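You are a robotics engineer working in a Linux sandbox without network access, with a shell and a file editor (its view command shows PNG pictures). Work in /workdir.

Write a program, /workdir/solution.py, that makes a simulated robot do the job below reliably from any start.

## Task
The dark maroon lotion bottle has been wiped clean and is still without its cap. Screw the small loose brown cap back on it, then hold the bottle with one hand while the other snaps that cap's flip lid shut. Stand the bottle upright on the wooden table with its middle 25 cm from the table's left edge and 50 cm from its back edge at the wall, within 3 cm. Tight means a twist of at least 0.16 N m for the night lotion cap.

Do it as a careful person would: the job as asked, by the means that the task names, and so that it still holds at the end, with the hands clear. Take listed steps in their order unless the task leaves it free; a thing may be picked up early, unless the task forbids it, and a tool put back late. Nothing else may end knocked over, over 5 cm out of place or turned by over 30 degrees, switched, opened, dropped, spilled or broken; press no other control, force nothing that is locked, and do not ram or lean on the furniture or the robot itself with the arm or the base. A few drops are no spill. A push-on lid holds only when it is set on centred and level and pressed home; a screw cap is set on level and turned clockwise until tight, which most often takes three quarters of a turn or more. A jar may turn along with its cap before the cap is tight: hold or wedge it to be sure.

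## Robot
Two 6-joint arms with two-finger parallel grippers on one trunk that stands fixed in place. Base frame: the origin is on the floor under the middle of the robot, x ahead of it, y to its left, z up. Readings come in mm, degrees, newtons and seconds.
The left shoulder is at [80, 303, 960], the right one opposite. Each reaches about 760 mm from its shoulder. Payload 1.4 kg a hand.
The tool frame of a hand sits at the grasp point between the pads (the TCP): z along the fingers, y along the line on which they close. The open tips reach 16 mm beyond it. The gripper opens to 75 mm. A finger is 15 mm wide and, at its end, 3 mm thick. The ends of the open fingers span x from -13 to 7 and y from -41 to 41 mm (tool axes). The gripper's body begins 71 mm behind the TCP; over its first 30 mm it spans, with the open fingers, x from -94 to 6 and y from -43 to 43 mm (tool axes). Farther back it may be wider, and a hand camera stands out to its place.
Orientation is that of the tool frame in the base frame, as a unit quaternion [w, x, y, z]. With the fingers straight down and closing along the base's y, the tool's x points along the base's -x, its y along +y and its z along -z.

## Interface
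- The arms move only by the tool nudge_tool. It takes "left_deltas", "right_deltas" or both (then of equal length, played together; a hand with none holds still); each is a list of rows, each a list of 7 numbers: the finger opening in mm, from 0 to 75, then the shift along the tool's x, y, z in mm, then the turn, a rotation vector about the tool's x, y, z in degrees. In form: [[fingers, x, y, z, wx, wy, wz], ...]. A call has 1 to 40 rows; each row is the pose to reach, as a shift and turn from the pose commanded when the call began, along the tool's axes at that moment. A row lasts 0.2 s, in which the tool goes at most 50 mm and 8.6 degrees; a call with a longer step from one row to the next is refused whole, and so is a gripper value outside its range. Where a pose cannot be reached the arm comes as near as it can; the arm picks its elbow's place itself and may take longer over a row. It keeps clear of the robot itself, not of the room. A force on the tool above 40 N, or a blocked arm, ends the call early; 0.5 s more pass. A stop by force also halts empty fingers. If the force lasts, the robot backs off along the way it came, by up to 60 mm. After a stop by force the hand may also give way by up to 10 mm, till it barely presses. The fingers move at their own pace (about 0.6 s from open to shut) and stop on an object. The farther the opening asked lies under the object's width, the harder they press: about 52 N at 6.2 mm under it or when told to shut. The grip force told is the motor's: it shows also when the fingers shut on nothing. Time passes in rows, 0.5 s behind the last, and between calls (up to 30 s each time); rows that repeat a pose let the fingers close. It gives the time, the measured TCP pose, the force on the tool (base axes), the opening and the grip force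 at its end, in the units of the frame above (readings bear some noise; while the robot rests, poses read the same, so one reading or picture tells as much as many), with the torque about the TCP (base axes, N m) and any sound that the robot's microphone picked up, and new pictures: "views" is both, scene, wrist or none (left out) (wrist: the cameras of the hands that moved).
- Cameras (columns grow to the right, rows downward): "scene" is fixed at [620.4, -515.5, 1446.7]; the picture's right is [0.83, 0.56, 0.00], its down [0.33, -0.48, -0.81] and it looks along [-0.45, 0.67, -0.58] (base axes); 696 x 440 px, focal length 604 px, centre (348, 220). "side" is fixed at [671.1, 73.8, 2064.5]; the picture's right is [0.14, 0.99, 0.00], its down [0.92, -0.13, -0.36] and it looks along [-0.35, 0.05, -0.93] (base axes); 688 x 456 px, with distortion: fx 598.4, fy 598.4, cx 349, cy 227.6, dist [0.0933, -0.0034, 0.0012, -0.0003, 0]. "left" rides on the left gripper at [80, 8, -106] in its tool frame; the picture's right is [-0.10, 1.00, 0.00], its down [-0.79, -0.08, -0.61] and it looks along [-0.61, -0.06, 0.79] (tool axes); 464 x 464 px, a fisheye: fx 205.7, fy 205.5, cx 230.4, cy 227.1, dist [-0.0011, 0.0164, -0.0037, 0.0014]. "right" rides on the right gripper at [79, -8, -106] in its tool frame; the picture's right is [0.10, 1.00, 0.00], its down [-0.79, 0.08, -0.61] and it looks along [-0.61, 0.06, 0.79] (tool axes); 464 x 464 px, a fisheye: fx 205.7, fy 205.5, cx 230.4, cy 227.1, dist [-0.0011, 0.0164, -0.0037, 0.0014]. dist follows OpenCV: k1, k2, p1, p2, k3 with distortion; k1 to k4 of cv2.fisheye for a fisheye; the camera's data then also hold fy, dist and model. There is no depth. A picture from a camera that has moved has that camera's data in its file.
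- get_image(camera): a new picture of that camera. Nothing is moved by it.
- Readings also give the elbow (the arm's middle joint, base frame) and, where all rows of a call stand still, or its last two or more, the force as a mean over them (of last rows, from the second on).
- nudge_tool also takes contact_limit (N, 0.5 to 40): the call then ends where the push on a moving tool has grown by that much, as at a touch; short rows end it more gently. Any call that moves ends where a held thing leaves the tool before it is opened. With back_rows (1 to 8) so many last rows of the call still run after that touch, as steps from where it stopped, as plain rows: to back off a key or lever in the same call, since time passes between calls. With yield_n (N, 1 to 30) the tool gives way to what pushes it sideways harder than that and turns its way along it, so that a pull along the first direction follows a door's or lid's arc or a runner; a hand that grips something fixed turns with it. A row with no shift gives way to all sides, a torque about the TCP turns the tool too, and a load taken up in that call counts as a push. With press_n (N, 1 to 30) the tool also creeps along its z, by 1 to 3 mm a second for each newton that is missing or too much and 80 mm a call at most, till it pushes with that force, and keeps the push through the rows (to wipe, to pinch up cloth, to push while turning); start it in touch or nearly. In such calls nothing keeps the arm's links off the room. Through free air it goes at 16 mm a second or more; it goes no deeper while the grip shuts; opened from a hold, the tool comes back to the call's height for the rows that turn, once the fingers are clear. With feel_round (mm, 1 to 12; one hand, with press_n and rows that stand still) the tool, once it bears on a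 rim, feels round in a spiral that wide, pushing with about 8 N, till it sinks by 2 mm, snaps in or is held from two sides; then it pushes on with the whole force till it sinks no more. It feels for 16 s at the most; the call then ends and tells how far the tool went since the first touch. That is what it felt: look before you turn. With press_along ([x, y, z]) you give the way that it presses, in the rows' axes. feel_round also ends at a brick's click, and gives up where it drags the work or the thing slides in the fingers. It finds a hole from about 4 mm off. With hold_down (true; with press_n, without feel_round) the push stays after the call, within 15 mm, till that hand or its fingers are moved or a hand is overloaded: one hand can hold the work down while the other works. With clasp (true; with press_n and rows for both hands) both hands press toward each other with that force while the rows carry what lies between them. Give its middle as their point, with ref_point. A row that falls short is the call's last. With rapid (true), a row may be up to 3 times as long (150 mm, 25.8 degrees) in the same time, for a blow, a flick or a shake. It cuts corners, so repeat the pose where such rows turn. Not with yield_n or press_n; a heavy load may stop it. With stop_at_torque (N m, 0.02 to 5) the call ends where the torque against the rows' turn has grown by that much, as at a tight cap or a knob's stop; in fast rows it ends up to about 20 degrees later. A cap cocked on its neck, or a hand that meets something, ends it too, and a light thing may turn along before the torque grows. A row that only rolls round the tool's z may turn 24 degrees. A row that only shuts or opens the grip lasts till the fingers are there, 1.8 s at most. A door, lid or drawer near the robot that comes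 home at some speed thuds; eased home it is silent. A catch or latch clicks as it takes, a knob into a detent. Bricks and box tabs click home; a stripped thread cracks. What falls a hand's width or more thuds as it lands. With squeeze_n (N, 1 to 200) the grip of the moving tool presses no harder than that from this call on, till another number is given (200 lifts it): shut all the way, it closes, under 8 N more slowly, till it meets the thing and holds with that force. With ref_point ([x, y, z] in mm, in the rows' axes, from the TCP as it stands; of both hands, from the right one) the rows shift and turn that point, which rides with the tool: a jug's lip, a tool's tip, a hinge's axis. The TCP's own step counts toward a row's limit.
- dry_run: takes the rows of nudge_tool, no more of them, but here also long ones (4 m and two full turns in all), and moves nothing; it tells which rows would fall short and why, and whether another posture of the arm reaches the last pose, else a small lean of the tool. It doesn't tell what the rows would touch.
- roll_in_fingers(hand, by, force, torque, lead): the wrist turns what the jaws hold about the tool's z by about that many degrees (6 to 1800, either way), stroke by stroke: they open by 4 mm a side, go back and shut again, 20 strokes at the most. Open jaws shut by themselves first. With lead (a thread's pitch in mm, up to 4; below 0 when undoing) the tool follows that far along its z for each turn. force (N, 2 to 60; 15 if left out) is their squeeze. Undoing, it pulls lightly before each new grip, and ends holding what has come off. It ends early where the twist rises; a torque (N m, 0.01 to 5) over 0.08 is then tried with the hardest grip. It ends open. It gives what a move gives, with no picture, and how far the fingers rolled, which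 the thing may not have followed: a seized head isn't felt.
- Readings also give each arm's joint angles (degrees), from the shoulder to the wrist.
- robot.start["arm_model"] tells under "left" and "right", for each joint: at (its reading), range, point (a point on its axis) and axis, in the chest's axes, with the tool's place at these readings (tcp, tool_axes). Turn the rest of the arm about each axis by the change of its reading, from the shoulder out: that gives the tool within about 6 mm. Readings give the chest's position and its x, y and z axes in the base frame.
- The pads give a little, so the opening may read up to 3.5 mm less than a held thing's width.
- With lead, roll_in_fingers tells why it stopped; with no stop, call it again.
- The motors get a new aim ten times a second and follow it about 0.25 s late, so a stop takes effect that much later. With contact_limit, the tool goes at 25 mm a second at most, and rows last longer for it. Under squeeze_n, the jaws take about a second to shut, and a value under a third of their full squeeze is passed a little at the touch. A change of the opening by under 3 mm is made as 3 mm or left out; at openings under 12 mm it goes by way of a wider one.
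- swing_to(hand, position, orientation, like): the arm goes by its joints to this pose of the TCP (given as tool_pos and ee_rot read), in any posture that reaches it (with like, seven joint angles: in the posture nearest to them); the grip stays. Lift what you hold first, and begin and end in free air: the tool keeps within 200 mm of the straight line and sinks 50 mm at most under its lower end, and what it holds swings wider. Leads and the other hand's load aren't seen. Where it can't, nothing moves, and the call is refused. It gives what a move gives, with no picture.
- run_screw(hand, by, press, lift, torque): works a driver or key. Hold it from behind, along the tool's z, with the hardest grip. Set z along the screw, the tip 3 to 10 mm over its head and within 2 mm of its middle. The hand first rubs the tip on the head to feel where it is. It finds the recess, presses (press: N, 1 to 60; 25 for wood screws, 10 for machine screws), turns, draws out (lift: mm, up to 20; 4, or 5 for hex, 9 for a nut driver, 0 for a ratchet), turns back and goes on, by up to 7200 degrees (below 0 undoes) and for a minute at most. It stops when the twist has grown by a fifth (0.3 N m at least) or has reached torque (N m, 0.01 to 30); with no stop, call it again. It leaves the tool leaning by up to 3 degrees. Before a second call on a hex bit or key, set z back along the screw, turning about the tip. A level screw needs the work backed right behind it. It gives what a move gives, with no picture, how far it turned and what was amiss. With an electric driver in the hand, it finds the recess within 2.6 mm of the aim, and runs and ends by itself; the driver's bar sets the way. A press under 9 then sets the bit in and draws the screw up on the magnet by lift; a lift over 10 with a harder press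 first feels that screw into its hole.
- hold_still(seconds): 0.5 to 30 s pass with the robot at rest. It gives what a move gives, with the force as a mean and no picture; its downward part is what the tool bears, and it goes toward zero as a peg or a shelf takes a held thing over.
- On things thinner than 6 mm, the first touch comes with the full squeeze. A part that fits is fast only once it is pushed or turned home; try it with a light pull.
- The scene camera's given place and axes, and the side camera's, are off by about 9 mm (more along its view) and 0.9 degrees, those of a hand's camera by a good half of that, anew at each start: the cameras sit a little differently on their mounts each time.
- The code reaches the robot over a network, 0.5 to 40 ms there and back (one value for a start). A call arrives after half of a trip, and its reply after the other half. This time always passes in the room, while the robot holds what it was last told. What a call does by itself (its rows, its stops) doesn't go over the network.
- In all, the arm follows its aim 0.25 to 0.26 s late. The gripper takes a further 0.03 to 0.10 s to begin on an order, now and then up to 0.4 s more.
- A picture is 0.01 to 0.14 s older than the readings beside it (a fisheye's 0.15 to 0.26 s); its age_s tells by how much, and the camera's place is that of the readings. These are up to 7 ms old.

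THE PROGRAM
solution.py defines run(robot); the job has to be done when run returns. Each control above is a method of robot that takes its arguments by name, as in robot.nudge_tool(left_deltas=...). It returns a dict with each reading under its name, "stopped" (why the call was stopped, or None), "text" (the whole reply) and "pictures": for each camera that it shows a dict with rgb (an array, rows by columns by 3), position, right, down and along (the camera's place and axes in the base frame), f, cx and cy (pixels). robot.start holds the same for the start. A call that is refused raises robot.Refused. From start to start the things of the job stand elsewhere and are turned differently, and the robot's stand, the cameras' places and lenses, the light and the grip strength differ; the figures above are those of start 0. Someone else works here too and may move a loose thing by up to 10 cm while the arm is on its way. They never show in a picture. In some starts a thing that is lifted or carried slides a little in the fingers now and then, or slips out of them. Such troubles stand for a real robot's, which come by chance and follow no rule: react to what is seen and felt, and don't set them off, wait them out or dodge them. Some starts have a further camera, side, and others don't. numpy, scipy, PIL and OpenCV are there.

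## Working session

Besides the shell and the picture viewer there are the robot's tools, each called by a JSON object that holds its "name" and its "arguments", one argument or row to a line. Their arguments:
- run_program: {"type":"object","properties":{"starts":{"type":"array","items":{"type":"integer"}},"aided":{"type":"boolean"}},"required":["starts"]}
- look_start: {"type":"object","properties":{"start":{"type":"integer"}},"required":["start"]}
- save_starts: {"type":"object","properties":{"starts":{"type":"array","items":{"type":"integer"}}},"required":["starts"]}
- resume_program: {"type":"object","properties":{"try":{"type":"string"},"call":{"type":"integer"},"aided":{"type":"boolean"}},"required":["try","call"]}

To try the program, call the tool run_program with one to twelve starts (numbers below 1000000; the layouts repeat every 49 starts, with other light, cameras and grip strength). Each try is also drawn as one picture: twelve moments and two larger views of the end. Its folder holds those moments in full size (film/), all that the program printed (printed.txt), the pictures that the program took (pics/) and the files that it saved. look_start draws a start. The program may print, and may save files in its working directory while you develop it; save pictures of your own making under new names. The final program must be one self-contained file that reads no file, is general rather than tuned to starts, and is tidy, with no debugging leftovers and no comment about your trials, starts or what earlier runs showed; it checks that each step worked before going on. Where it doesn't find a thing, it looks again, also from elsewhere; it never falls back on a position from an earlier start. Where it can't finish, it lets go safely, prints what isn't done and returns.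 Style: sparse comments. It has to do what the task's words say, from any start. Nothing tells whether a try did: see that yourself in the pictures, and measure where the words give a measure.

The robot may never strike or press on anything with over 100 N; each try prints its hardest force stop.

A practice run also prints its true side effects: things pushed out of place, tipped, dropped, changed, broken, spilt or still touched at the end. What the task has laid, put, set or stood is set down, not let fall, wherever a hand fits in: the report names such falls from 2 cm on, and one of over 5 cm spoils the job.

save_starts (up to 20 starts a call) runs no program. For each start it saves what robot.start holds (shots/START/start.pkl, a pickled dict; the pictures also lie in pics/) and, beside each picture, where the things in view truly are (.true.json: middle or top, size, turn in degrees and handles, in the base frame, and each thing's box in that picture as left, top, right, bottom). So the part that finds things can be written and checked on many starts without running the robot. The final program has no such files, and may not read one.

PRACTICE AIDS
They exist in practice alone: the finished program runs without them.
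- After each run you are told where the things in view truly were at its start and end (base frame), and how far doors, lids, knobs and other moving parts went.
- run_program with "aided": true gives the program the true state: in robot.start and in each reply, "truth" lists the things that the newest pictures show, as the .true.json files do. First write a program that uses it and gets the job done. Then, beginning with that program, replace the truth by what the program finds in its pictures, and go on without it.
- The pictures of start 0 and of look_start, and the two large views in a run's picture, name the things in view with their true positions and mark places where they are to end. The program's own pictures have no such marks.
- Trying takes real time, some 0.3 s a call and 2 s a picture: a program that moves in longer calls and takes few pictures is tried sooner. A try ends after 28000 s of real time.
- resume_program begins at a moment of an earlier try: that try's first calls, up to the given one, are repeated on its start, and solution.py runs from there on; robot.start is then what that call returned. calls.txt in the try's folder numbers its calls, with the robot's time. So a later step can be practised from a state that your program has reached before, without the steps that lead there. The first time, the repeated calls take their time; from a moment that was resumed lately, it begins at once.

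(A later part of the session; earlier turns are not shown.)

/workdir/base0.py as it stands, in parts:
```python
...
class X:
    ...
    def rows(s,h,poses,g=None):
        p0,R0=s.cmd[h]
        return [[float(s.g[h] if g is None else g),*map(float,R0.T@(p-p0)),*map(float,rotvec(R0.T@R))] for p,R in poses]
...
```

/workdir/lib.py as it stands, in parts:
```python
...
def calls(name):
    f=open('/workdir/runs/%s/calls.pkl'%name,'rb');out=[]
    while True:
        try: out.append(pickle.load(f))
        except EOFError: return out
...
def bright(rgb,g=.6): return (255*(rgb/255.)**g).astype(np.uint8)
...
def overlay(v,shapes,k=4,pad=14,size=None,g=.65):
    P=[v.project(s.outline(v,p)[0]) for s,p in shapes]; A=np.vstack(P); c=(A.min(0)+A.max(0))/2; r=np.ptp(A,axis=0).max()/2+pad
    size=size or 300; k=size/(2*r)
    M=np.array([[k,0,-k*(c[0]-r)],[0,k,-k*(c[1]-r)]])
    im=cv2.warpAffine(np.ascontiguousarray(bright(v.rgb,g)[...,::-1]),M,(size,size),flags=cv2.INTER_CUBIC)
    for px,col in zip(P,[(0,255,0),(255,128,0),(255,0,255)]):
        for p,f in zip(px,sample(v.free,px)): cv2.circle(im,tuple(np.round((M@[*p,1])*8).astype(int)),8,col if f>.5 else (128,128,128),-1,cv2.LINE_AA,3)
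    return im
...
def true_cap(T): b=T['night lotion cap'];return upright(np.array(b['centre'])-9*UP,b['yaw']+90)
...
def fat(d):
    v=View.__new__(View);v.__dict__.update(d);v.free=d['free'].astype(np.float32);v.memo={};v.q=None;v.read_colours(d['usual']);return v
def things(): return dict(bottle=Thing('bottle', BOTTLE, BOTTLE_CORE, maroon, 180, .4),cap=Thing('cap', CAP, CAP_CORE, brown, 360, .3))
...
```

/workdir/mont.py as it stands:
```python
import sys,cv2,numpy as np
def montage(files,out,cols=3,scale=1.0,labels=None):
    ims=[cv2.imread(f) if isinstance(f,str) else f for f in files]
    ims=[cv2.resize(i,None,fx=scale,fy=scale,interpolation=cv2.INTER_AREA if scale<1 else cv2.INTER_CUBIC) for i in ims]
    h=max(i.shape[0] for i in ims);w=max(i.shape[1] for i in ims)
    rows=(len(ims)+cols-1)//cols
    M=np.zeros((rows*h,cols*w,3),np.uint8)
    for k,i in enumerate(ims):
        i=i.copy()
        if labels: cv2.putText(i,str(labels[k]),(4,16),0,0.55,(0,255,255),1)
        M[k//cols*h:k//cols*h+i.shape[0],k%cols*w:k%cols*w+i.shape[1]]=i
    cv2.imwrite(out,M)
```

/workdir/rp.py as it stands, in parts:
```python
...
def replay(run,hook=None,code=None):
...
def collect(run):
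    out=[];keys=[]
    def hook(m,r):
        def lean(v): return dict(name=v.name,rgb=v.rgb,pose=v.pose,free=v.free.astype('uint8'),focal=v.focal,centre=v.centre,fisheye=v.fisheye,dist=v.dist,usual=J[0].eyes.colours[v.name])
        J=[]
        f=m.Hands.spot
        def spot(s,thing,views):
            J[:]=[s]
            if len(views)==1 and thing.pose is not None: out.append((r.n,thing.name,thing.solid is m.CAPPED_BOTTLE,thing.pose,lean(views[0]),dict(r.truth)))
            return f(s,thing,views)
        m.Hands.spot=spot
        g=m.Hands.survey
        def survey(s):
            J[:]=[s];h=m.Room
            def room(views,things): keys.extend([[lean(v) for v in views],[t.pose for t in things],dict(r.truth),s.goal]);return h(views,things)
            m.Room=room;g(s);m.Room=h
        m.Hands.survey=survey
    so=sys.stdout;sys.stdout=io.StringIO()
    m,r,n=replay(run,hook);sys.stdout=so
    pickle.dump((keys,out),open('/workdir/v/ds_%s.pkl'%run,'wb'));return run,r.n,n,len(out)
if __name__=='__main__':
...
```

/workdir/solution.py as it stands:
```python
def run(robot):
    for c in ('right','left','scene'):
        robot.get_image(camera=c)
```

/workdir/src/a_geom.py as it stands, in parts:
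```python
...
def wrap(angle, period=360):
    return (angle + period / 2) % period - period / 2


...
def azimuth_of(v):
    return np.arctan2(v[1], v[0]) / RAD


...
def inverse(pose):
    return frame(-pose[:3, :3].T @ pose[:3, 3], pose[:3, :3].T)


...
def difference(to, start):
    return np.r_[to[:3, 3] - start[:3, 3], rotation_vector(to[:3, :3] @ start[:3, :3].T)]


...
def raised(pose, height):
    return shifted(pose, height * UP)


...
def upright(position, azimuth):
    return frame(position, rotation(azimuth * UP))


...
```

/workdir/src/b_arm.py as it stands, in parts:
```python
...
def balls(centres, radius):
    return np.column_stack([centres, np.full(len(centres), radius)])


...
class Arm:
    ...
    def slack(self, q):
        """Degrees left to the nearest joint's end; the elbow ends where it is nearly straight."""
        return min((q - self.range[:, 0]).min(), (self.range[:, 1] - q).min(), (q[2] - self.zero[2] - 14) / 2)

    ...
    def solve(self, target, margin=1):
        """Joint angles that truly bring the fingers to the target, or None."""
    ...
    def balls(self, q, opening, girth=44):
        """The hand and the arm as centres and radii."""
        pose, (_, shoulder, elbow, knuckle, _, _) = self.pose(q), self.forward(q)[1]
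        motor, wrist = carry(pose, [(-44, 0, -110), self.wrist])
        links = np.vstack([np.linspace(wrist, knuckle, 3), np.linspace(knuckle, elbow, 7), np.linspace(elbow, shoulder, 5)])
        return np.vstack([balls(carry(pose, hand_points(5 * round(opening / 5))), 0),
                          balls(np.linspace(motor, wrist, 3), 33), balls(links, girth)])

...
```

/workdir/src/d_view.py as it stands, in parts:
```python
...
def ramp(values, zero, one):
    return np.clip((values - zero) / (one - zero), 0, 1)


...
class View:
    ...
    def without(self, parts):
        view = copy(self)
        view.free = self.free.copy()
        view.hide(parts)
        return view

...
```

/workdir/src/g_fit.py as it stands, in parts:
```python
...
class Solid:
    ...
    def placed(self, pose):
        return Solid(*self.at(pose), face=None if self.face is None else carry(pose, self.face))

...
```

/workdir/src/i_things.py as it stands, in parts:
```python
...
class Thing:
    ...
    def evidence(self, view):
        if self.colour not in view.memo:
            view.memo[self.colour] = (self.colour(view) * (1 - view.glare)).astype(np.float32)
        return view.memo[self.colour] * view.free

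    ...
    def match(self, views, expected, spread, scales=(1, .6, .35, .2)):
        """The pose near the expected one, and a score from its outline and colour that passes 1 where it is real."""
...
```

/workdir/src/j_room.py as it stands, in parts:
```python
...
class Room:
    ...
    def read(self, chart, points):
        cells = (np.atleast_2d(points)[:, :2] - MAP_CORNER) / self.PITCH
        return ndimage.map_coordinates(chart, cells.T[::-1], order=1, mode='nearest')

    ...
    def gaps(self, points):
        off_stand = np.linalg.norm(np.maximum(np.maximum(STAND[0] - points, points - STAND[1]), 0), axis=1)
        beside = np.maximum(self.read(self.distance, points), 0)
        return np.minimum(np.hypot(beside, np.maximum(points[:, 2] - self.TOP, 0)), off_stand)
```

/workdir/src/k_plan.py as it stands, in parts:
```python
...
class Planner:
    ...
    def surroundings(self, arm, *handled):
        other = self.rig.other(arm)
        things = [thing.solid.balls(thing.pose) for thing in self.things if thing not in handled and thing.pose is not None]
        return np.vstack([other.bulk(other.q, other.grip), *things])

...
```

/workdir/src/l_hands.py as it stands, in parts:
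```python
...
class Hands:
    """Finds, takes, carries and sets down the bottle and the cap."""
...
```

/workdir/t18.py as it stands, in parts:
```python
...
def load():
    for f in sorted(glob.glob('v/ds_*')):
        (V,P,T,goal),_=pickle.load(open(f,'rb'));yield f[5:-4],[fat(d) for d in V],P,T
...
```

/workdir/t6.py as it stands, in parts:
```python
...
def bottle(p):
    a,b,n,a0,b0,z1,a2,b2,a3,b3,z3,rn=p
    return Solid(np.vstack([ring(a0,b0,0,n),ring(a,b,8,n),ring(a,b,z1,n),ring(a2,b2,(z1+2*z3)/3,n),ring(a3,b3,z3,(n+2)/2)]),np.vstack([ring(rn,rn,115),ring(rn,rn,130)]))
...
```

View /workdir/v/a.png

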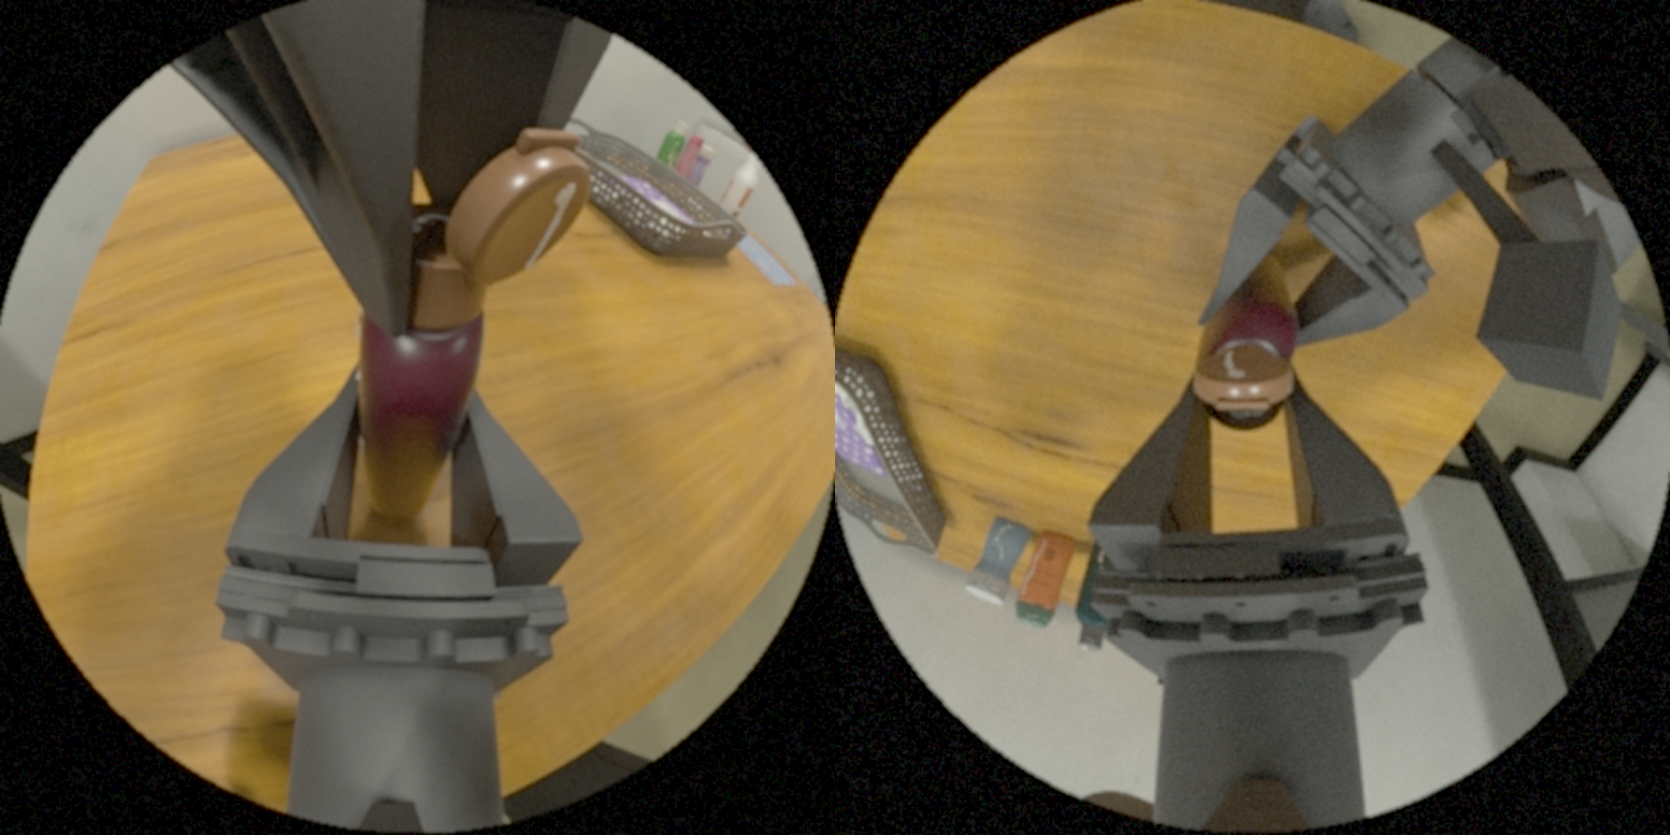

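```bash
cd /workdir && cut -c1-200 runs/022_start106/log.txt | head -70
```

```text
[30 44] map le 0.85 ri 0.86 sc 0.90 si 1.00 le 0.70 le 0.69 le 0.84 ri 0.83 ri 0.74 ri 0.83 [4, 4]
[30 44]    search bottle 1.53
[30 44]    spot bottle 1.53 (258.9 -96.6 750.0 y57 t0.0) T(262 -98 750 y55 t0)
[30 44]    search cap 1.58
[30 44]    spot cap 1.58 (264.2 51.6 750.0 y-0 t0.0) T(268 50 750 y0 t0)
[30 44] goal [486.1 152.1 750. ] [501. 150. 750.]
[30 44] work (405.0 100.0 750.0 y-20 t0.0)
[30 44] screw_cap
[30 44] ready_cap
[30 44] withdraw
[30 44] take left cap az-180 p75u w28
[33 60]    spot cap 1.61 (263.1 50.5 750.0 y1 t0.0) T(268 50 750 y0 t0)
[33 60]    spot bottle 1.61 (258.0 -95.7 750.0 y56 t0.0) T(262 -98 750 y55 t0)
[36 63]    spot cap 1.66 (263.2 50.5 750.0 y3 t0.0) T(268 50 750 y0 t0)
[39 66]    spot cap 1.68 (263.5 51.3 750.0 y1 t0.0) T(268 50 750 y0 t0)
[42 68]    inspect [ 0.2 -0.3  0.  -0.3 -0.3 -0.5] g 29.40 (263.2 51.8 750.0 y1 t0.5) T(268 50 750 y0 t1)
[42 68]    grip 29.40 vs plan [-1.3 -0.3  0.5 -0.3  0.1  1.7]
[42 68] bring left (450.0 230.0 750.0 y-30 t0.0)
[48 75]    inspect [ 0.1  0.4  5.6  0.4 12.7  1. ] g 29.40 (454.0 228.5 766.5 y-31 t13.2) T(456 229 772 y-31 t1)
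[48 75] FAILURE in bring : the left hand cannot reach its aim
[48 75] recover
[48 75] withdraw
[51 82] withdraw
[51 82] screw_cap
[51 82] ready_cap
[51 82] hold_bottle
[51 82] take left bottle az-180 p75 w34
[54 90]    spot bottle 1.13 (259.7 -96.7 750.0 y56 t0.0) T(262 -98 750 y55 t0)
[57 93]    spot bottle 1.17 (259.6 -96.7 750.0 y54 t0.0) T(262 -98 750 y55 t0)
[60 96]    spot bottle 1.10 (259.5 -96.9 750.0 y55 t0.0) T(262 -98 750 y55 t0)
[63 98]    inspect [ 1.4 -0.1  0.4  0.3  0.4  1.9] g 34.70 (258.2 -97.0 749.6 y53 t0.5) T(261 -97 750 y55 t1)
[63 98]    grip 34.70 vs plan [ 3.5 -0.1 -3.3  0.6  0.1  0.8]
[63 98] bring left (405.0 100.0 750.0 y160 t0.0)
[69 107]    inspect [-1.4  0.2  0.   0.1 -0.7 -1. ] g 34.70 (405.3 101.0 770.3 y161 t0.7) T(410 98 771 y162 t1)
[71 109] let_go
[76 114]    spot bottle 1.41 (403.7 101.0 750.0 y160 t0.0) T(410 99 750 y161 t0)
[77 117] take right bottle az-180 p21u w34
[80 126]    spot bottle 1.46 (403.6 101.5 750.0 y159 t0.0) T(410 99 750 y161 t0)
[83 129]    spot bottle 1.39 (403.3 101.3 750.0 y160 t0.0) T(410 99 750 y161 t0)
[86 132]    spot bottle 1.40 (402.6 101.5 750.0 y159 t0.0) T(410 99 750 y161 t0)
[89 135]    spot bottle 1.40 (402.8 101.2 750.0 y159 t0.0) T(410 99 750 y161 t0)
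[92 138]    inspect [ 0.4 -1.1  0.2 -0.3 -1.3  0.1] g 34.70 (403.8 98.1 750.0 y159 t1.3) T(409 97 750 y160 t1)
[92 138]    grip 34.70 vs plan [ 1.7 -1.2  1.2 -0.3 -1.1 -1.2]
[92 138] take left cap az0 p90 w28
[95 142]    search cap 1.29
[95 142]    spot cap 1.29 (469.1 212.6 750.0 y142 t0.0) T(453 233 750 y-48 t0)
[95 142] FAILURE in take : the cap has moved
[95 142] recover
[95 142] withdraw
[98 149] screw_cap
[98 149] ready_cap
[98 149] withdraw
[103 162] take left cap az-180 p90 w28
[106 167]    spot cap 1.28 (462.4 217.0 750.0 y142 t0.0) T(453 233 750 y-48 t0)
[106 167]    spot bottle 1.71 (401.6 98.6 750.0 y152 t0.0) T(407 98 750 y160 t0)
[109 170]    spot cap 1.30 (462.0 217.1 750.0 y137 t0.0) T(453 233 750 y-48 t0)
[112 173]    spot cap 1.07 (465.7 210.8 750.0 y136 t0.0) T(453 233 750 y-48 t0)
[115 176]    spot cap 1.16 (462.4 214.9 750.0 y137 t0.0) T(453 233 750 y-48 t0)
[118 179]    spot cap 1.18 (466.0 213.4 750.0 y142 t0.0) T(453 233 750 y-48 t0)
[121 182]    inspect [-0.8 -0.3  0.2 -0.   0.   0.4] g 25.70 (463.6 212.0 749.8 y141 t0.0) T(451 232 750 y-50 t0)
[121 182]    grip 25.70 vs plan [ 4.4 -0.8  0.1  0.2 -0.4 -4.5]
[121 182] bring left (470.0 260.0 750.0 y60 t0.0)
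[127 189]    inspect [-0.6 -0.2 -1.  -0.1  0.6  0.4] g 25.70 (468.0 260.1 769.4 y60 t0.5) T(495 279 769 y-132 t0)
[129 192] let_go
[134 197]    spot cap 1.25 (473.6 262.9 750.0 y65 t0.0) T(497 280 750 y-131 t0)
[135 204] hold_bottle
[135 204] take right bottle az-180 p21u w34
[138 212]    spot bottle 1.51 (400.6 100.0 750.0 y159 t0.0) T(407 98 750 y160 t0)
[138 212]    search cap 1.63
[138 212]    spot cap 1.63 (488.3 278.6 750.0 y-141 t0.0) T(497 280 750 y-131 t0)
```

```bash
cd /workdir && grep -v "spot\|inspect\|grip" runs/022_start132/log.txt | cut -c1-220 | head -50
```

```text
[30 43] map le 0.91 ri 0.76 sc 0.85 si 1.00 le 0.69 le 0.76 le 0.87 ri 0.86 ri 0.79 ri 0.83 [4, 4]
[30 43]    search bottle 1.46
[30 43]    search cap 1.55
[30 43] goal [308.5 465.3 750. ] [318.4 459.8 750. ]
[30 43] work (405.0 100.0 750.0 y-20 t0.0)
[30 43] screw_cap
[30 43] ready_cap
[30 43] withdraw
[30 43] move_bottle_off
[30 43] take left bottle az0 p75u w34
[45 74] bring left (466.8 4.4 750.0 y33 t0.0)
[53 82] let_go
[59 93] withdraw
[59 93] move_bottle_off
[59 93] take right bottle az0 p60 w34
[71 107] bring right (465.6 -104.4 750.0 y32 t0.0)
[79 115] let_go
[85 124] withdraw
[85 124] move_bottle_off
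[85 124] take right bottle az0 p75 w34
[97 137] bring right (542.7 -183.8 750.0 y32 t0.0)
[105 145] let_go
[111 154] withdraw
[111 154] move_bottle_off
[111 154] take right bottle az0 p45 w34
[123 168] bring right (619.7 -264.3 750.0 y32 t0.0)
[131 175] let_go
[137 184] FAILURE in ready_cap : the cap cannot be taken where it stands
[137 184] recover
[137 184] withdraw
[137 184] withdraw
[137 184] screw_cap
[137 184] ready_cap
[137 184] withdraw
[137 184] move_bottle_off
[137 184] take right bottle az0 p32 w34
[149 198] bring right (696.0 -342.6 750.0 y34 t0.0)
[157 206] let_go
[163 215] withdraw
[163 215] move_bottle_off
[163 215] take right bottle az0 p32 w34
[175 229] bring right (619.6 -265.0 750.0 y36 t0.0)
[183 237] let_go
[189 246] withdraw
[189 246] move_bottle_off
[189 246] take right bottle az0 p32 w34
[201 260] bring right (697.6 -340.3 750.0 y37 t0.0)
[209 268] let_go
[214 274]    look right 0.14 odd 6.33
[214 274] FAILURE in let_go : the bottle has moved
```

```bash
cd /workdir && python3 -c "
from lib import *
C=calls('022_start106');ims=[]
for n in (39,42,48,95,106,118,138):
    k=C[n][1]['camera'];im=bright(C[n][2]['pictures'][k]['rgb'],.55)[...,::-1]
    y0=120 if n in (95,106,138) else 130
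    ims.append(cv2.resize(np.ascontiguousarray(im[y0-40:y0+160,130:330]),(400,400),interpolation=cv2.INTER_CUBIC))
    print(n,[(t['name'],t['centre'],t.get('tilt'),{a:b for a,b in t.items() if 'turn' in a or 'angle' in a or 'pos' in a}) for t in C[n][2]['truth'] if 'night lotion flip' in t['name']])
ims.append(ims[-1]*0)
cv2.imwrite('v/a.png',np.vstack([np.hstack(ims[:4]),np.hstack(ims[4:])]))
print([t for t in C[42][2]['truth'] if 'night lotion flip' in t['name']])
"
```

```text
39 [('night lotion flip lid', [289.0, 50.0, 783.0], None, {})]
42 [('night lotion flip lid', [289.0, 50.0, 783.0], None, {})]
48 [('night lotion flip lid', [474.0, 219.0, 805.0], None, {})]
95 [('night lotion flip lid', [467.0, 218.0, 783.0], None, {})]
106 [('night lotion flip lid', [467.0, 218.0, 783.0], None, {})]
118 [('night lotion flip lid', [467.0, 218.0, 783.0], None, {})]
138 [('night lotion flip lid', [483.0, 265.0, 783.0], None, {})]
[{'name': 'night lotion flip lid', 'centre': [289.0, 50.0, 783.0], 'handles': [[290.0, 51.0, 798.0]], 'moves': 'turns', 'axis': [0.0, 1.0, -0.01], 'pivot': [283.0, 50.0, 769.0], 'now': 100.0, 'shut_open': [0.0, 150.0]}]
```

View /workdir/v/a.png

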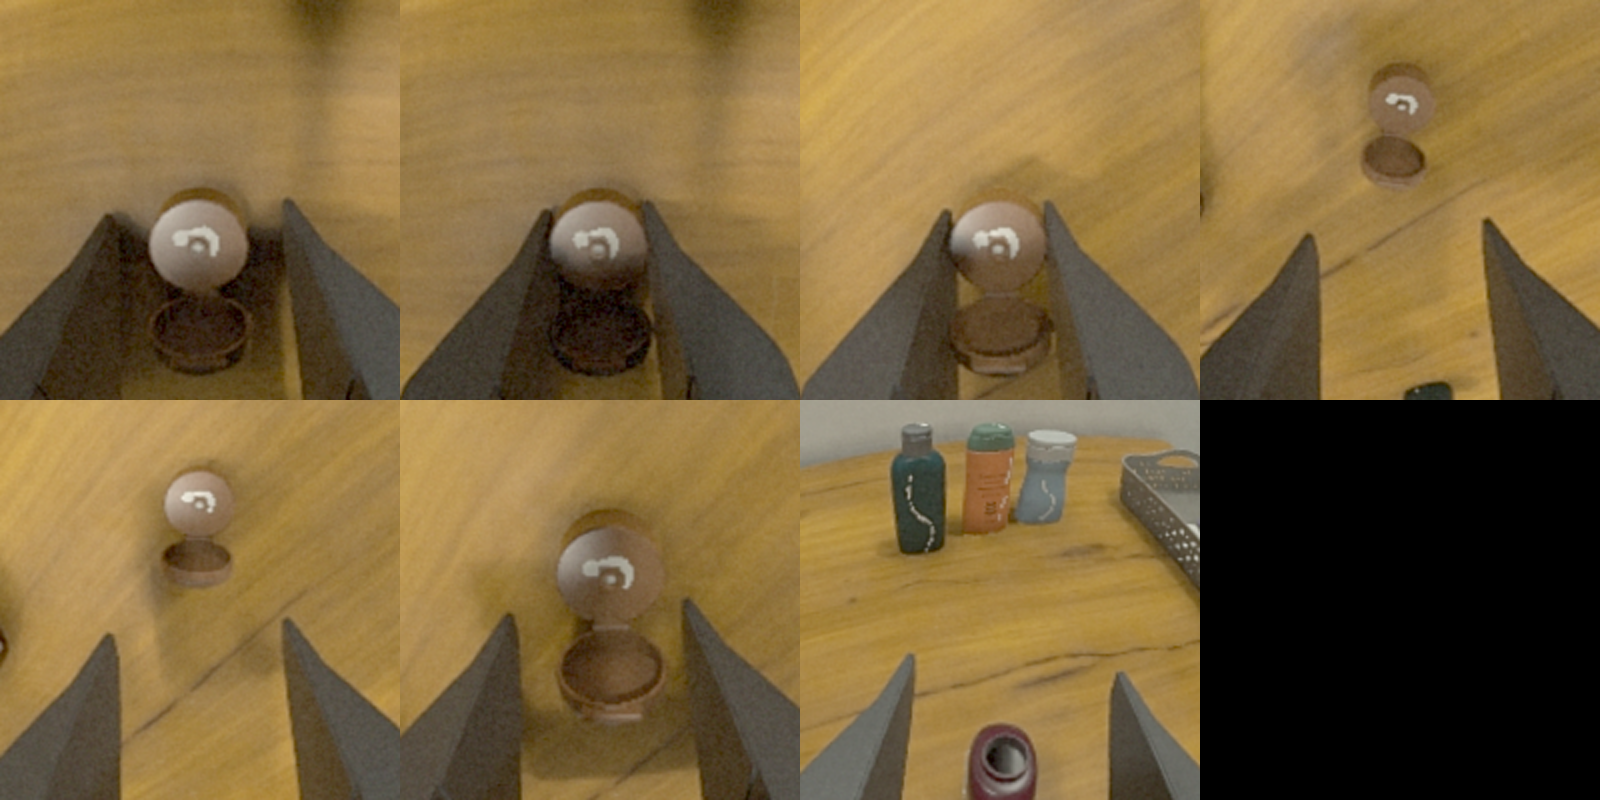

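```bash
cd /workdir && export OMP_NUM_THREADS=1 OPENBLAS_NUM_THREADS=1; ls v/ds_* ; cat t15.py; python3 rp.py 022
```

```text
v/ds_021_start100.pkl
v/ds_021_start101.pkl
v/ds_021_start102.pkl
v/ds_021_start103.pkl
v/ds_021_start106.pkl
v/ds_021_start107.pkl
v/ds_021_start108.pkl
v/ds_021_start7.pkl
from lib import *
def one(f):
    keys,out=pickle.load(open(f,'rb'));res=[]
    for n,name,capped,pose,d,T in out:
        th=things()[name];v=fat(d)
        if capped: th.solid=CAPPED_BOTTLE
        tp=(true_cap if name=='cap' else true_bottle)(T)
        if np.linalg.norm(tp[:3,3]-pose[:3,3])>25: continue
        rng=np.random.default_rng(n);p,s=th.match([v],displaced(pose,np.r_[rng.normal(size=2)*2,0,0,0,rng.normal()*3]),NEARBY)
        neg=0
        if n%3==0 and len(sys.argv)>1:
            o=things()['bottle' if name=='cap' else 'cap'];op=(true_bottle if name=='cap' else true_cap)(T);op[:2,3]+=(p-tp)[:2,3]
            reg=np.linalg.norm(table_grid(4)-p[:3,3],axis=-1)<300
            neg=th.search([v.without([(q-q.mean(0))*1.3+q.mean(0) for q in th.solid.at(p)]+o.solid.at(op))],reg)[1]
        res.append([f[9:-4],n,name,s,wrap(azimuth_of(p[:3,0])-azimuth_of(tp[:3,0]),th.symmetry),(p-tp)[:2,3],tuple(tp[:2,3]),neg])
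    for r in res: r.append(np.linalg.norm(r[5]-np.median([x[5] for x in res if np.linalg.norm(np.subtract(x[6],r[6]))<100],0)))
    return res
R=sum(pmap(one,sorted(glob.glob('v/ds_*'))),[])
for name in 'bottle','cap':
    r=sorted([x for x in R if x[2]==name],key=lambda x:x[3]);print(name,len(r),np.percentile([x[3] for x in r],[10,50,90]).round(2).tolist(),'dev',np.percentile([x[-1] for x in r],[50,75,90,97,100]))
    print('  low',*['%s:%d %.2f'%(x[0][5:],x[1],x[3]) for x in r[:6]])
    print('  dev',*['%s:%d %.1f'%(x[0][5:],x[1],x[-1]) for x in sorted(r,key=lambda x:-x[-1])[:6]])
    print('  neg',*['%s:%d %.2f'%(x[0][5:],x[1],x[7]) for x in sorted(r,key=lambda x:-x[7])[:6]])
    print('  yaw rms %.1f'%np.std([x[4] for x in r]),sorted([round(x[4]) for x in r],key=abs)[-6:])
('022_start103', 288, 289, 21)
('022_start106', 265, 266, 42)
('022_start107', 261, 262, 23)
('022_start108', 280, 281, 20)
('022_start111', 295, 296, 23)
('022_start125', 266, 267, 20)
('022_start132', 531, 532, 84)
('022_start142', 300, 301, 25)
```

```bash
cd /workdir && export OMP_NUM_THREADS=1 OPENBLAS_NUM_THREADS=1; cat > t20.py <<'E'
from lib import *
keys,out=pickle.load(open('v/ds_022_start106.pkl','rb'));rows=[]
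for n,name,capped,pose,d,T in out:
    if name=='cap' and n in (39,95,106,118):
        th=things()[name];v=fat(d);tp=true_cap(T);tp[:2,3]+=(-5,1)
        p,s=th.match([v],tp,NEARBY);p2,s2=th.match([v],upright((464,214,750),141),NEARBY)
        print(n,s,s2,p[:2,3],azimuth_of(p[:3,0]))
        row=[overlay(v,[(CAP,p)]),overlay(v,[(CAP,p),(CAP,p2)])]
        rgb=v.rgb
        for im in (ramp(v.tint,.05,-.3),np.clip(v.saturation/1.3,0,1),np.clip(th.evidence(v)*.5+.5,0,1)):
            v.rgb=np.repeat((255*im).astype('uint8')[...,None],3,2);row.append(overlay(v,[(CAP,p)],g=1))
        rows.append(np.hstack(row))
cv2.imwrite('v/a.png',np.vstack(rows))
E
python3 t20.py
```

```text
39 1.6841397 0.0 [263.5  51.3] 0.7623282237786516
95 1.571518 1.286306 [445.4 234.5] -47.15374886975971
106 1.7279611 1.2800872 [445.8 234.2] -46.174137111907356
118 1.4537103 1.3468877 [445.6 234.7] -47.673291304289435
```

View /workdir/v/a.png

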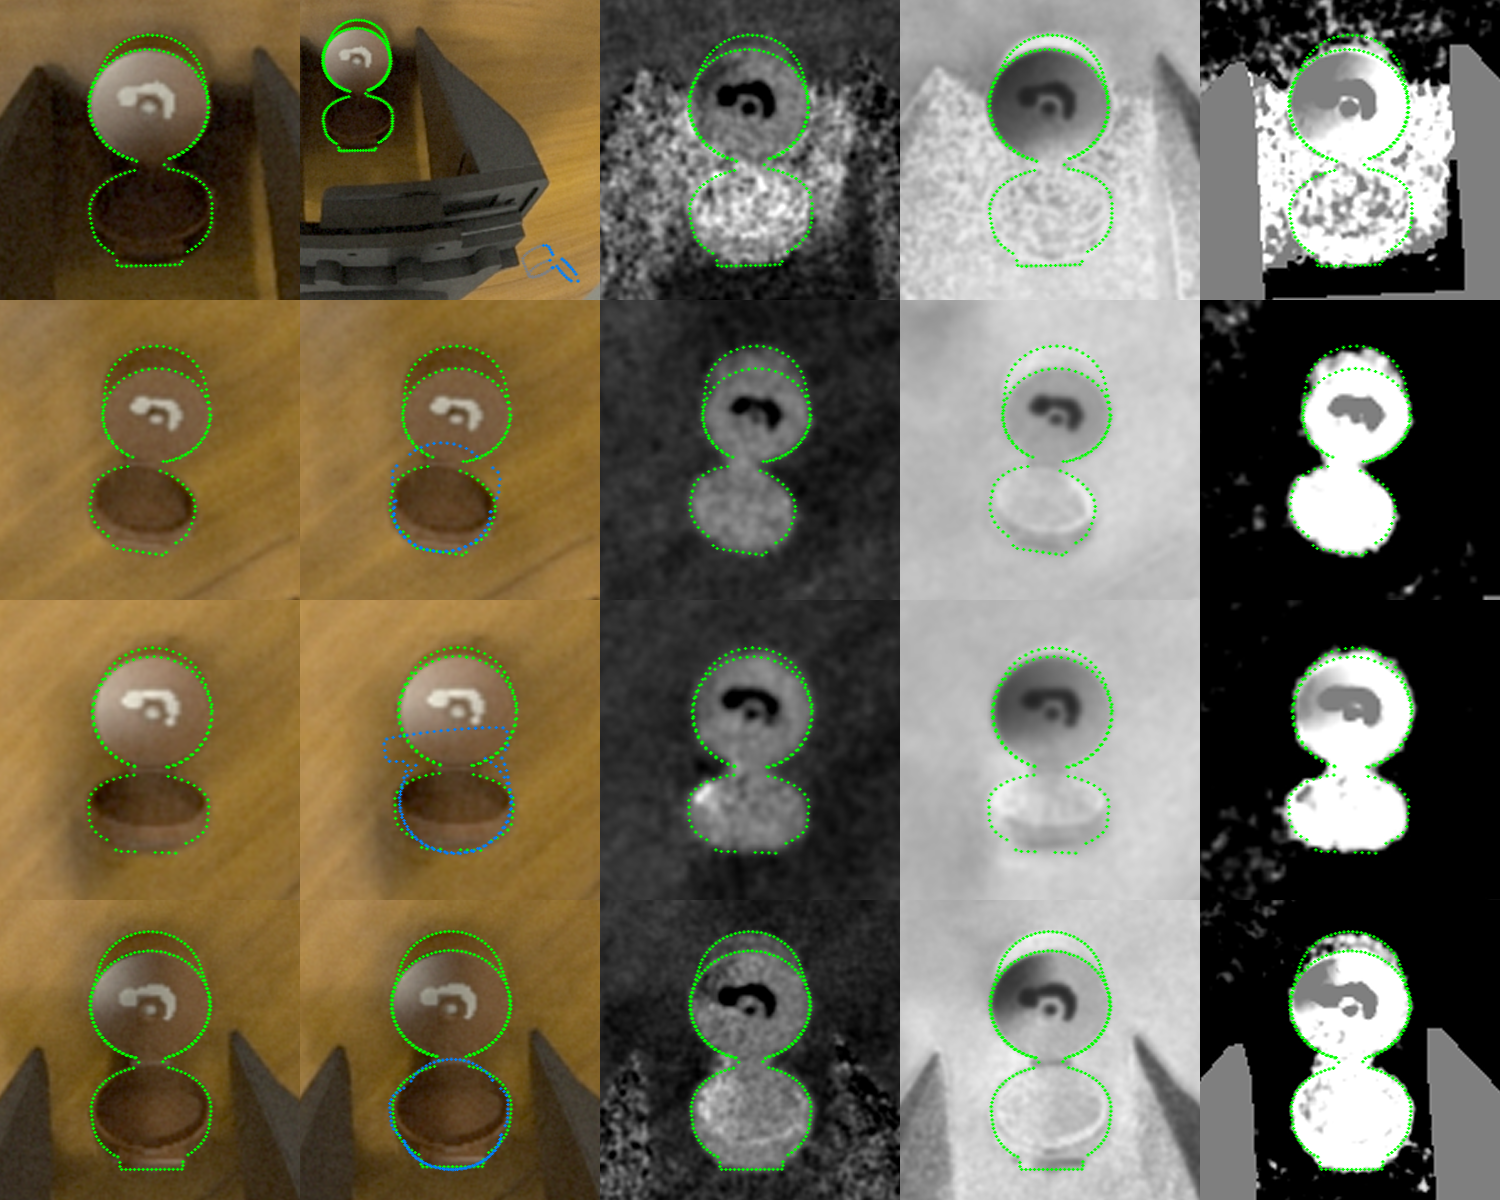

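```bash
cd /workdir && export OMP_NUM_THREADS=1 OPENBLAS_NUM_THREADS=1; python3 - <<'E'
import re
s=open('rp.py').read()
s=s.replace("        g=m.Hands.survey\n","""        fi=m.fit;ins=m.Hands.inspect
        def inspect(s,arm,*a):
            J[:]=[s];th,held=s.loads[arm][:2];got=[]
            def fit(views,*x): got.append(views[0]);return fi(views,*x)
            m.fit=fit
            try: res=ins(s,arm,*a)
            finally: m.fit=fi
            held_.append((r.n,th.name,th.solid is m.CAPPED_BOTTLE,held,res,lean(got[0]),arm.pose(),dict(r.truth),bool(a)));return res
        m.Hands.inspect=inspect
        g=m.Hands.survey
""").replace("out=[];keys=[]","out=[];keys=[];held_=[]").replace("    pickle.dump((keys,out)","    pickle.dump(held_,open('/workdir/v/di_%s.pkl'%run,'wb'));pickle.dump((keys,out)")
open('rp.py','w').write(s)
E
python3 rp.py 021 022
cat > t21.py <<'E'
from lib import *
ims=[]
for f in sorted(glob.glob('v/di_*')):
  for n,name,capped,held,res,d,tool,T,first in pickle.load(open(f,'rb')):
    st=difference(res,held)
    if np.abs(st).max()>3:
        th=things()[name];v=fat(d)
        if capped: th.solid=CAPPED_BOTTLE
        so=th.solid.placed(inverse(held));F=[fit([v],so,np.eye(4),np.array(s,float)) for s in ((2, .5, 2, .7, 3, 2), (7, .5, 7, 1, 9, 3))]
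        cov=[(th.evidence(v)*(v.free-v.without(so.at(p)).free)).sum() for p,_,_ in F]
        t=T['night lotion '+name];P=tool@inverse(res)
        print(len(ims),f[9:-4],n,name,st,'q %.2f %.2f'%(F[0][1],F[1][1]),'cov %.0f %.0f'%tuple(cov),'true z',t['foot_top_z'][0],'tilt',t['tilt'],'est %.1f %.1f'%(P[2,3],np.degrees(np.arccos(P[2,2]))))
        ims.append(overlay(v,[(so,F[0][0]),(so,F[1][0])]))
ims+=[ims[0]*0]*(-len(ims)%5)
cv2.imwrite('v/a.png',np.vstack([np.hstack(ims[i:i+5]) for i in range(0,len(ims),5)]))
E
python3 t21.py
```

```text
('021_start100', 245, 246, 25)
('021_start101', 274, 275, 29)
('021_start102', 270, 271, 25)
('021_start103', 110, 111, 11)
('021_start106', 83, 84, 15)
('021_start107', 229, 230, 19)
('021_start108', 256, 257, 20)
('021_start7', 234, 235, 19)
('022_start103', 288, 289, 21)
('022_start106', 265, 266, 42)
('022_start107', 261, 262, 23)
('022_start108', 280, 281, 20)
('022_start111', 295, 296, 23)
('022_start125', 266, 267, 20)
('022_start132', 531, 532, 84)
('022_start142', 300, 301, 25)
0 start101 266 bottle [ 0.7 -0.2  5.2  0.6  2.9 -1. ] q 0.63 0.62 cov 9626 9636 true z 752.0 tilt 4 est 746.9 0.3
1 start107 77 bottle [ 5.5 -0.2 12.4  0.1  0.4 -0.5] q 0.55 0.61 cov 8223 8226 true z 750.0 tilt 1 est 750.3 0.7
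2 start108 42 cap [-0.1  0.8 -0.5 -0.1 -0.   3.7] q 0.53 0.53 cov 2144 2138 true z 750.0 tilt 1 est 750.5 0.1
3 start106 48 cap [ 0.1  0.4  5.6  0.4 12.7  1. ] q 0.41 0.48 cov 2483 2285 true z 772.0 tilt 1 est 766.5 13.2
4 start107 77 bottle [-0.3 -0.1 17.6 -0.3 -2.3  0. ] q 0.46 0.61 cov 7239 7566 true z 750.0 tilt 1 est 751.3 2.1
5 start132 129 bottle [ 0.3  0.1  7.  -0.4 -1.2  0.6] q 0.63 0.63 cov 7487 7485 true z 764.0 tilt 2 est 764.2 1.1
6 start132 272 bottle [ 2.6 -0.1  3.7  2.5 -2.9 -2.2] q 0.45 0.46 cov 6618 6826 true z 750.0 tilt 4 est 773.1 4.1
7 start132 356 bottle [-0.1  0.   8.2 -0.6 -0.2  0.4] q 0.63 0.63 cov 7367 7366 true z 764.0 tilt 0 est 764.2 0.2
8 start132 463 bottle [ 4.4  1.  13.9 -4.4 -0.1  1.7] q 0.45 0.62 cov 7474 7617 true z 758.0 tilt 4 est 759.2 3.7
9 start142 48 cap [ 0.6  0.  -1.1 -0.  -3.3  0. ] q 0.56 0.56 cov 1615 1606 true z 769.0 tilt 1 est 771.2 3.4
```

View /workdir/v/a.png

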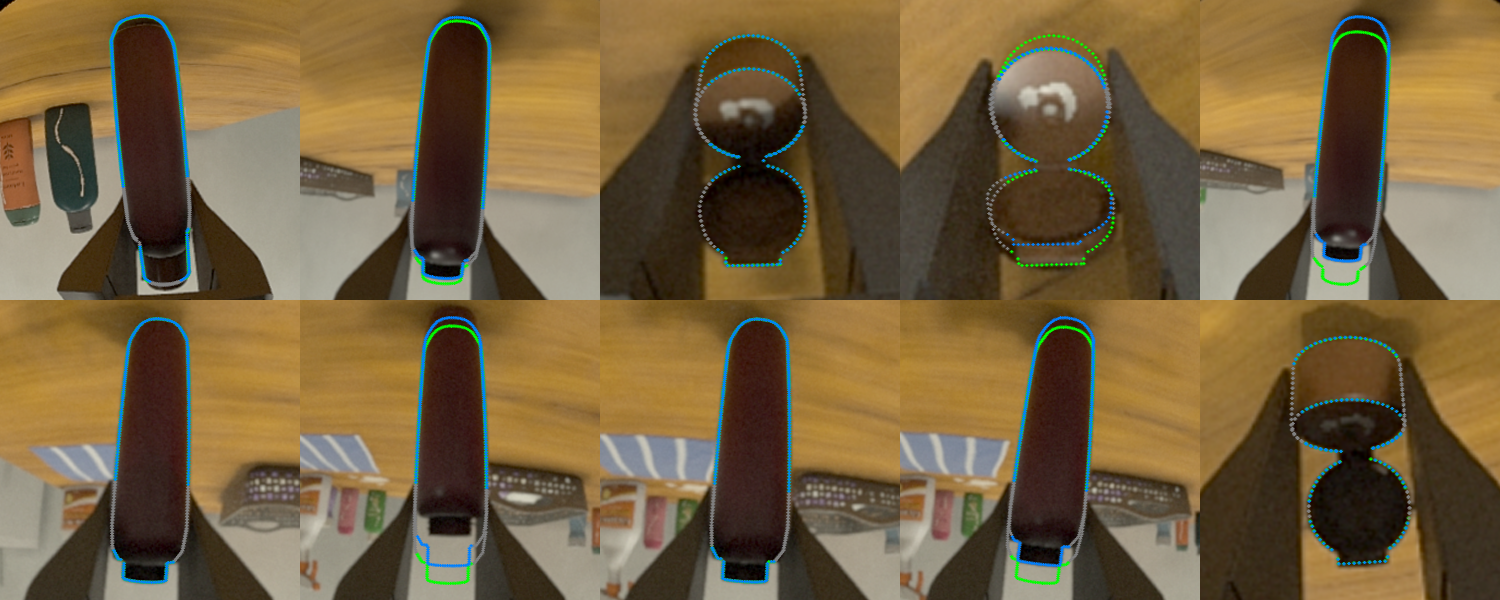

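```bash
cd /workdir && export OMP_NUM_THREADS=1 OPENBLAS_NUM_THREADS=1; cat > t22.py <<'E'
import rp,pickle,sys,numpy as np
from collections import Counter
J=[]
class Stop(BaseException):pass
def hook(m,r):
    def rc(s): J.append((m,s));raise Stop()
    m.Job.ready_cap=rc
try: rp.replay('022_start132',hook)
except Stop: pass
m,j=J[0];P=j.planner;print(j.cap.place,j.cap.yaw,j.bottle.place)
for arm in (j.left,):
  others=P.surroundings(arm,j.cap);res=[]
  for g in m.CAP_GRASPS:
    worst=[]
    for share in (0,.5,1):
        tool=m.raised(j.cap.pose@g.pose,share*g.hover);q=arm.solve(tool,-30)
        if q is None: worst.append((-99,-99,0));continue
        b=arm.balls(q,g.opening);gaps=j.room.gaps(b[:,:3])-b[:,3]
        worst.append((arm.slack(q),gaps.min(),np.argmin(np.r_[q-arm.range[:,0],arm.range[:,1]-q])))
    w=np.array(worst);z=g.pose[:3,2];up=g.pose[2,0]>1e-6
    res.append((min(w[:,0].min()-1,(w[:,1].min()-6)/3),m.wrap(m.azimuth_of(g.pose[:3,1])+(90 if up else -90)),np.degrees(np.arcsin(-z[2])),up,w[:,0].round(1),w[:,1].round(1),w[:,2]))
  for r in sorted(res,key=lambda r:-r[0])[:12]:print(*[np.round(x,1) for x in r])
print(arm.range)
E
python3 t22.py; python3 -c "
from lib import *
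im=cv2.imread(sorted(glob.glob('runs/022_start132/pics/*side.png'))[0]);im2=cv2.imread(sorted(glob.glob('runs/022_start132/pics/*scene.png'))[0])
cv2.imwrite('v/a.png',np.hstack([im[:440],im2]))"
```

```text
[200.2 211.6 750. ] 52.22734336493495 [389.   82.2 750. ]Traceback (most recent call last):
    return bound(*args, **kwds)
numpy._core._exceptions._UFuncOutputCastingError: Cannot cast ufunc 'multiply' output from dtype('float64') to dtype('bool') with casting rule 'same_kind'

During handling of the above exception, another exception occurred:

Traceback (most recent call last):
  File "/workdir/t22.py", line 22, in <module>
    for r in sorted(res,key=lambda r:-r[0])[:12]:print(*[np.round(x,1) for x in r])
                                                         ~~~~~~~~^^^^^
numpy._core._exceptions._UFuncOutputCastingError: Cannot cast ufunc 'multiply' output from dtype('float64') to dtype('bool') with casting rule 'same_kind'
```

View /workdir/v/a.png

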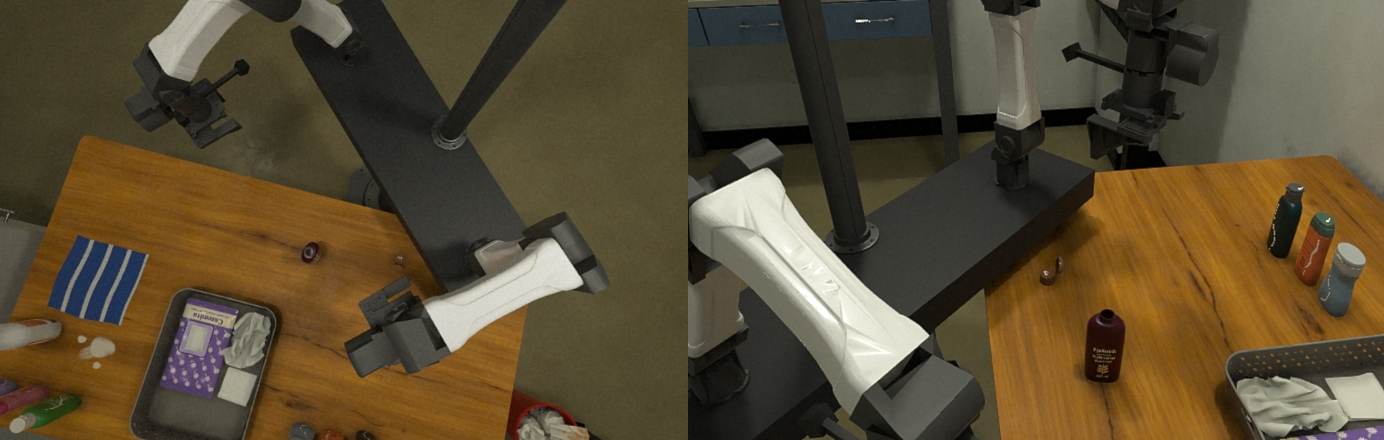

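```bash
cd /workdir && export OMP_NUM_THREADS=1 OPENBLAS_NUM_THREADS=1; sed -i 's/np.degrees(np.arcsin(-z\[2\])),up,/np.degrees(np.arcsin(-z[2])),int(up),/' t22.py; python3 t22.py; grep "^\[30 4.\] goal\|spot cap" runs/018_start0/log.txt 2>/dev/null | head -3; python3 - <<'E'
import json,glob
for s in range(49):
    T={}
    for f in glob.glob('/workdir/shots/%d/pics/*.true.json'%s)+glob.glob('/workdir/shots/%d/*.true.json'%s):
        d=json.load(open(f))
        for t in (d if isinstance(d,list) else d.get('things',[])): T[t['name']]=t
    c=T.get('night lotion cap');b=T.get('night lotion bottle')
    if c and c['centre'][0]<275 or b and b['centre'][0]<250: print(s,c and (c['centre'][:2],(c['yaw']+90+180)%360-180),b and (b['centre'][:2],b['yaw']))
E
```

```text
[200.2 211.6 750. ] 52.22734336493495 [389.   82.2 750. ]
-0.5 -180.0 62.0 1 [31.3 32.  34.1] [4.4 4.4 5.3] [8. 8. 8.]
-2.0 -165.0 80.0 0 [15.8 19.3 24.2] [0. 0. 0.] [8. 8. 8.]
-2.0 -150.0 90.0 0 [20.6 23.5 27.8] [0. 0. 0.] [8. 8. 8.]
-2.0 0.0 90.0 0 [17.8 20.9 25.4] [0.  0.  0.3] [8. 8. 8.]
-2.0 0.0 80.0 0 [15.9 19.4 24.3] [0. 0. 0.] [8. 8. 8.]
-2.0 0.0 70.0 0 [15.8 19.4 24.3] [0. 0. 0.] [8. 8. 8.]
-2.0 0.0 60.0 0 [14.6 14.7 14.7] [0. 0. 0.] [11. 11. 11.]
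-2.0 45.0 75.0 1 [33.9 35.6 38.5] [0. 0. 0.] [8. 8. 8.]
-2.0 45.0 62.0 1 [44.4 42.8 34.7] [0. 0. 0.] [8. 9. 9.]
-2.0 -180.0 70.0 0 [16.8 16.8 16.8] [0.  0.  1.2] [5. 5. 5.]
-2.0 -180.0 60.0 0 [4.8 4.8 4.8] [0. 0. 5.] [5. 5. 5.]
-2.0 -180.0 75.0 1 [23.9 25.9 29.3] [0.  0.  4.5] [8. 8. 8.]
[[-148.  173.]
 [ -88.  118.]
 [   2.  175.]
 [ -88.   88.]
 [   2.  178.]
 [-118.  118.]]
0 ([214.0, 143.0], 45.0) ([422.0, 16.0], 22.0)
8 ([268.0, 50.0], 0.0) ([262.0, -98.0], 55.0)
25 ([265.0, 50.0], 0.0) ([382.0, -66.0], -157.0)
34 ([209.0, 209.0], 45.0) ([401.0, 84.0], -150.0)
```

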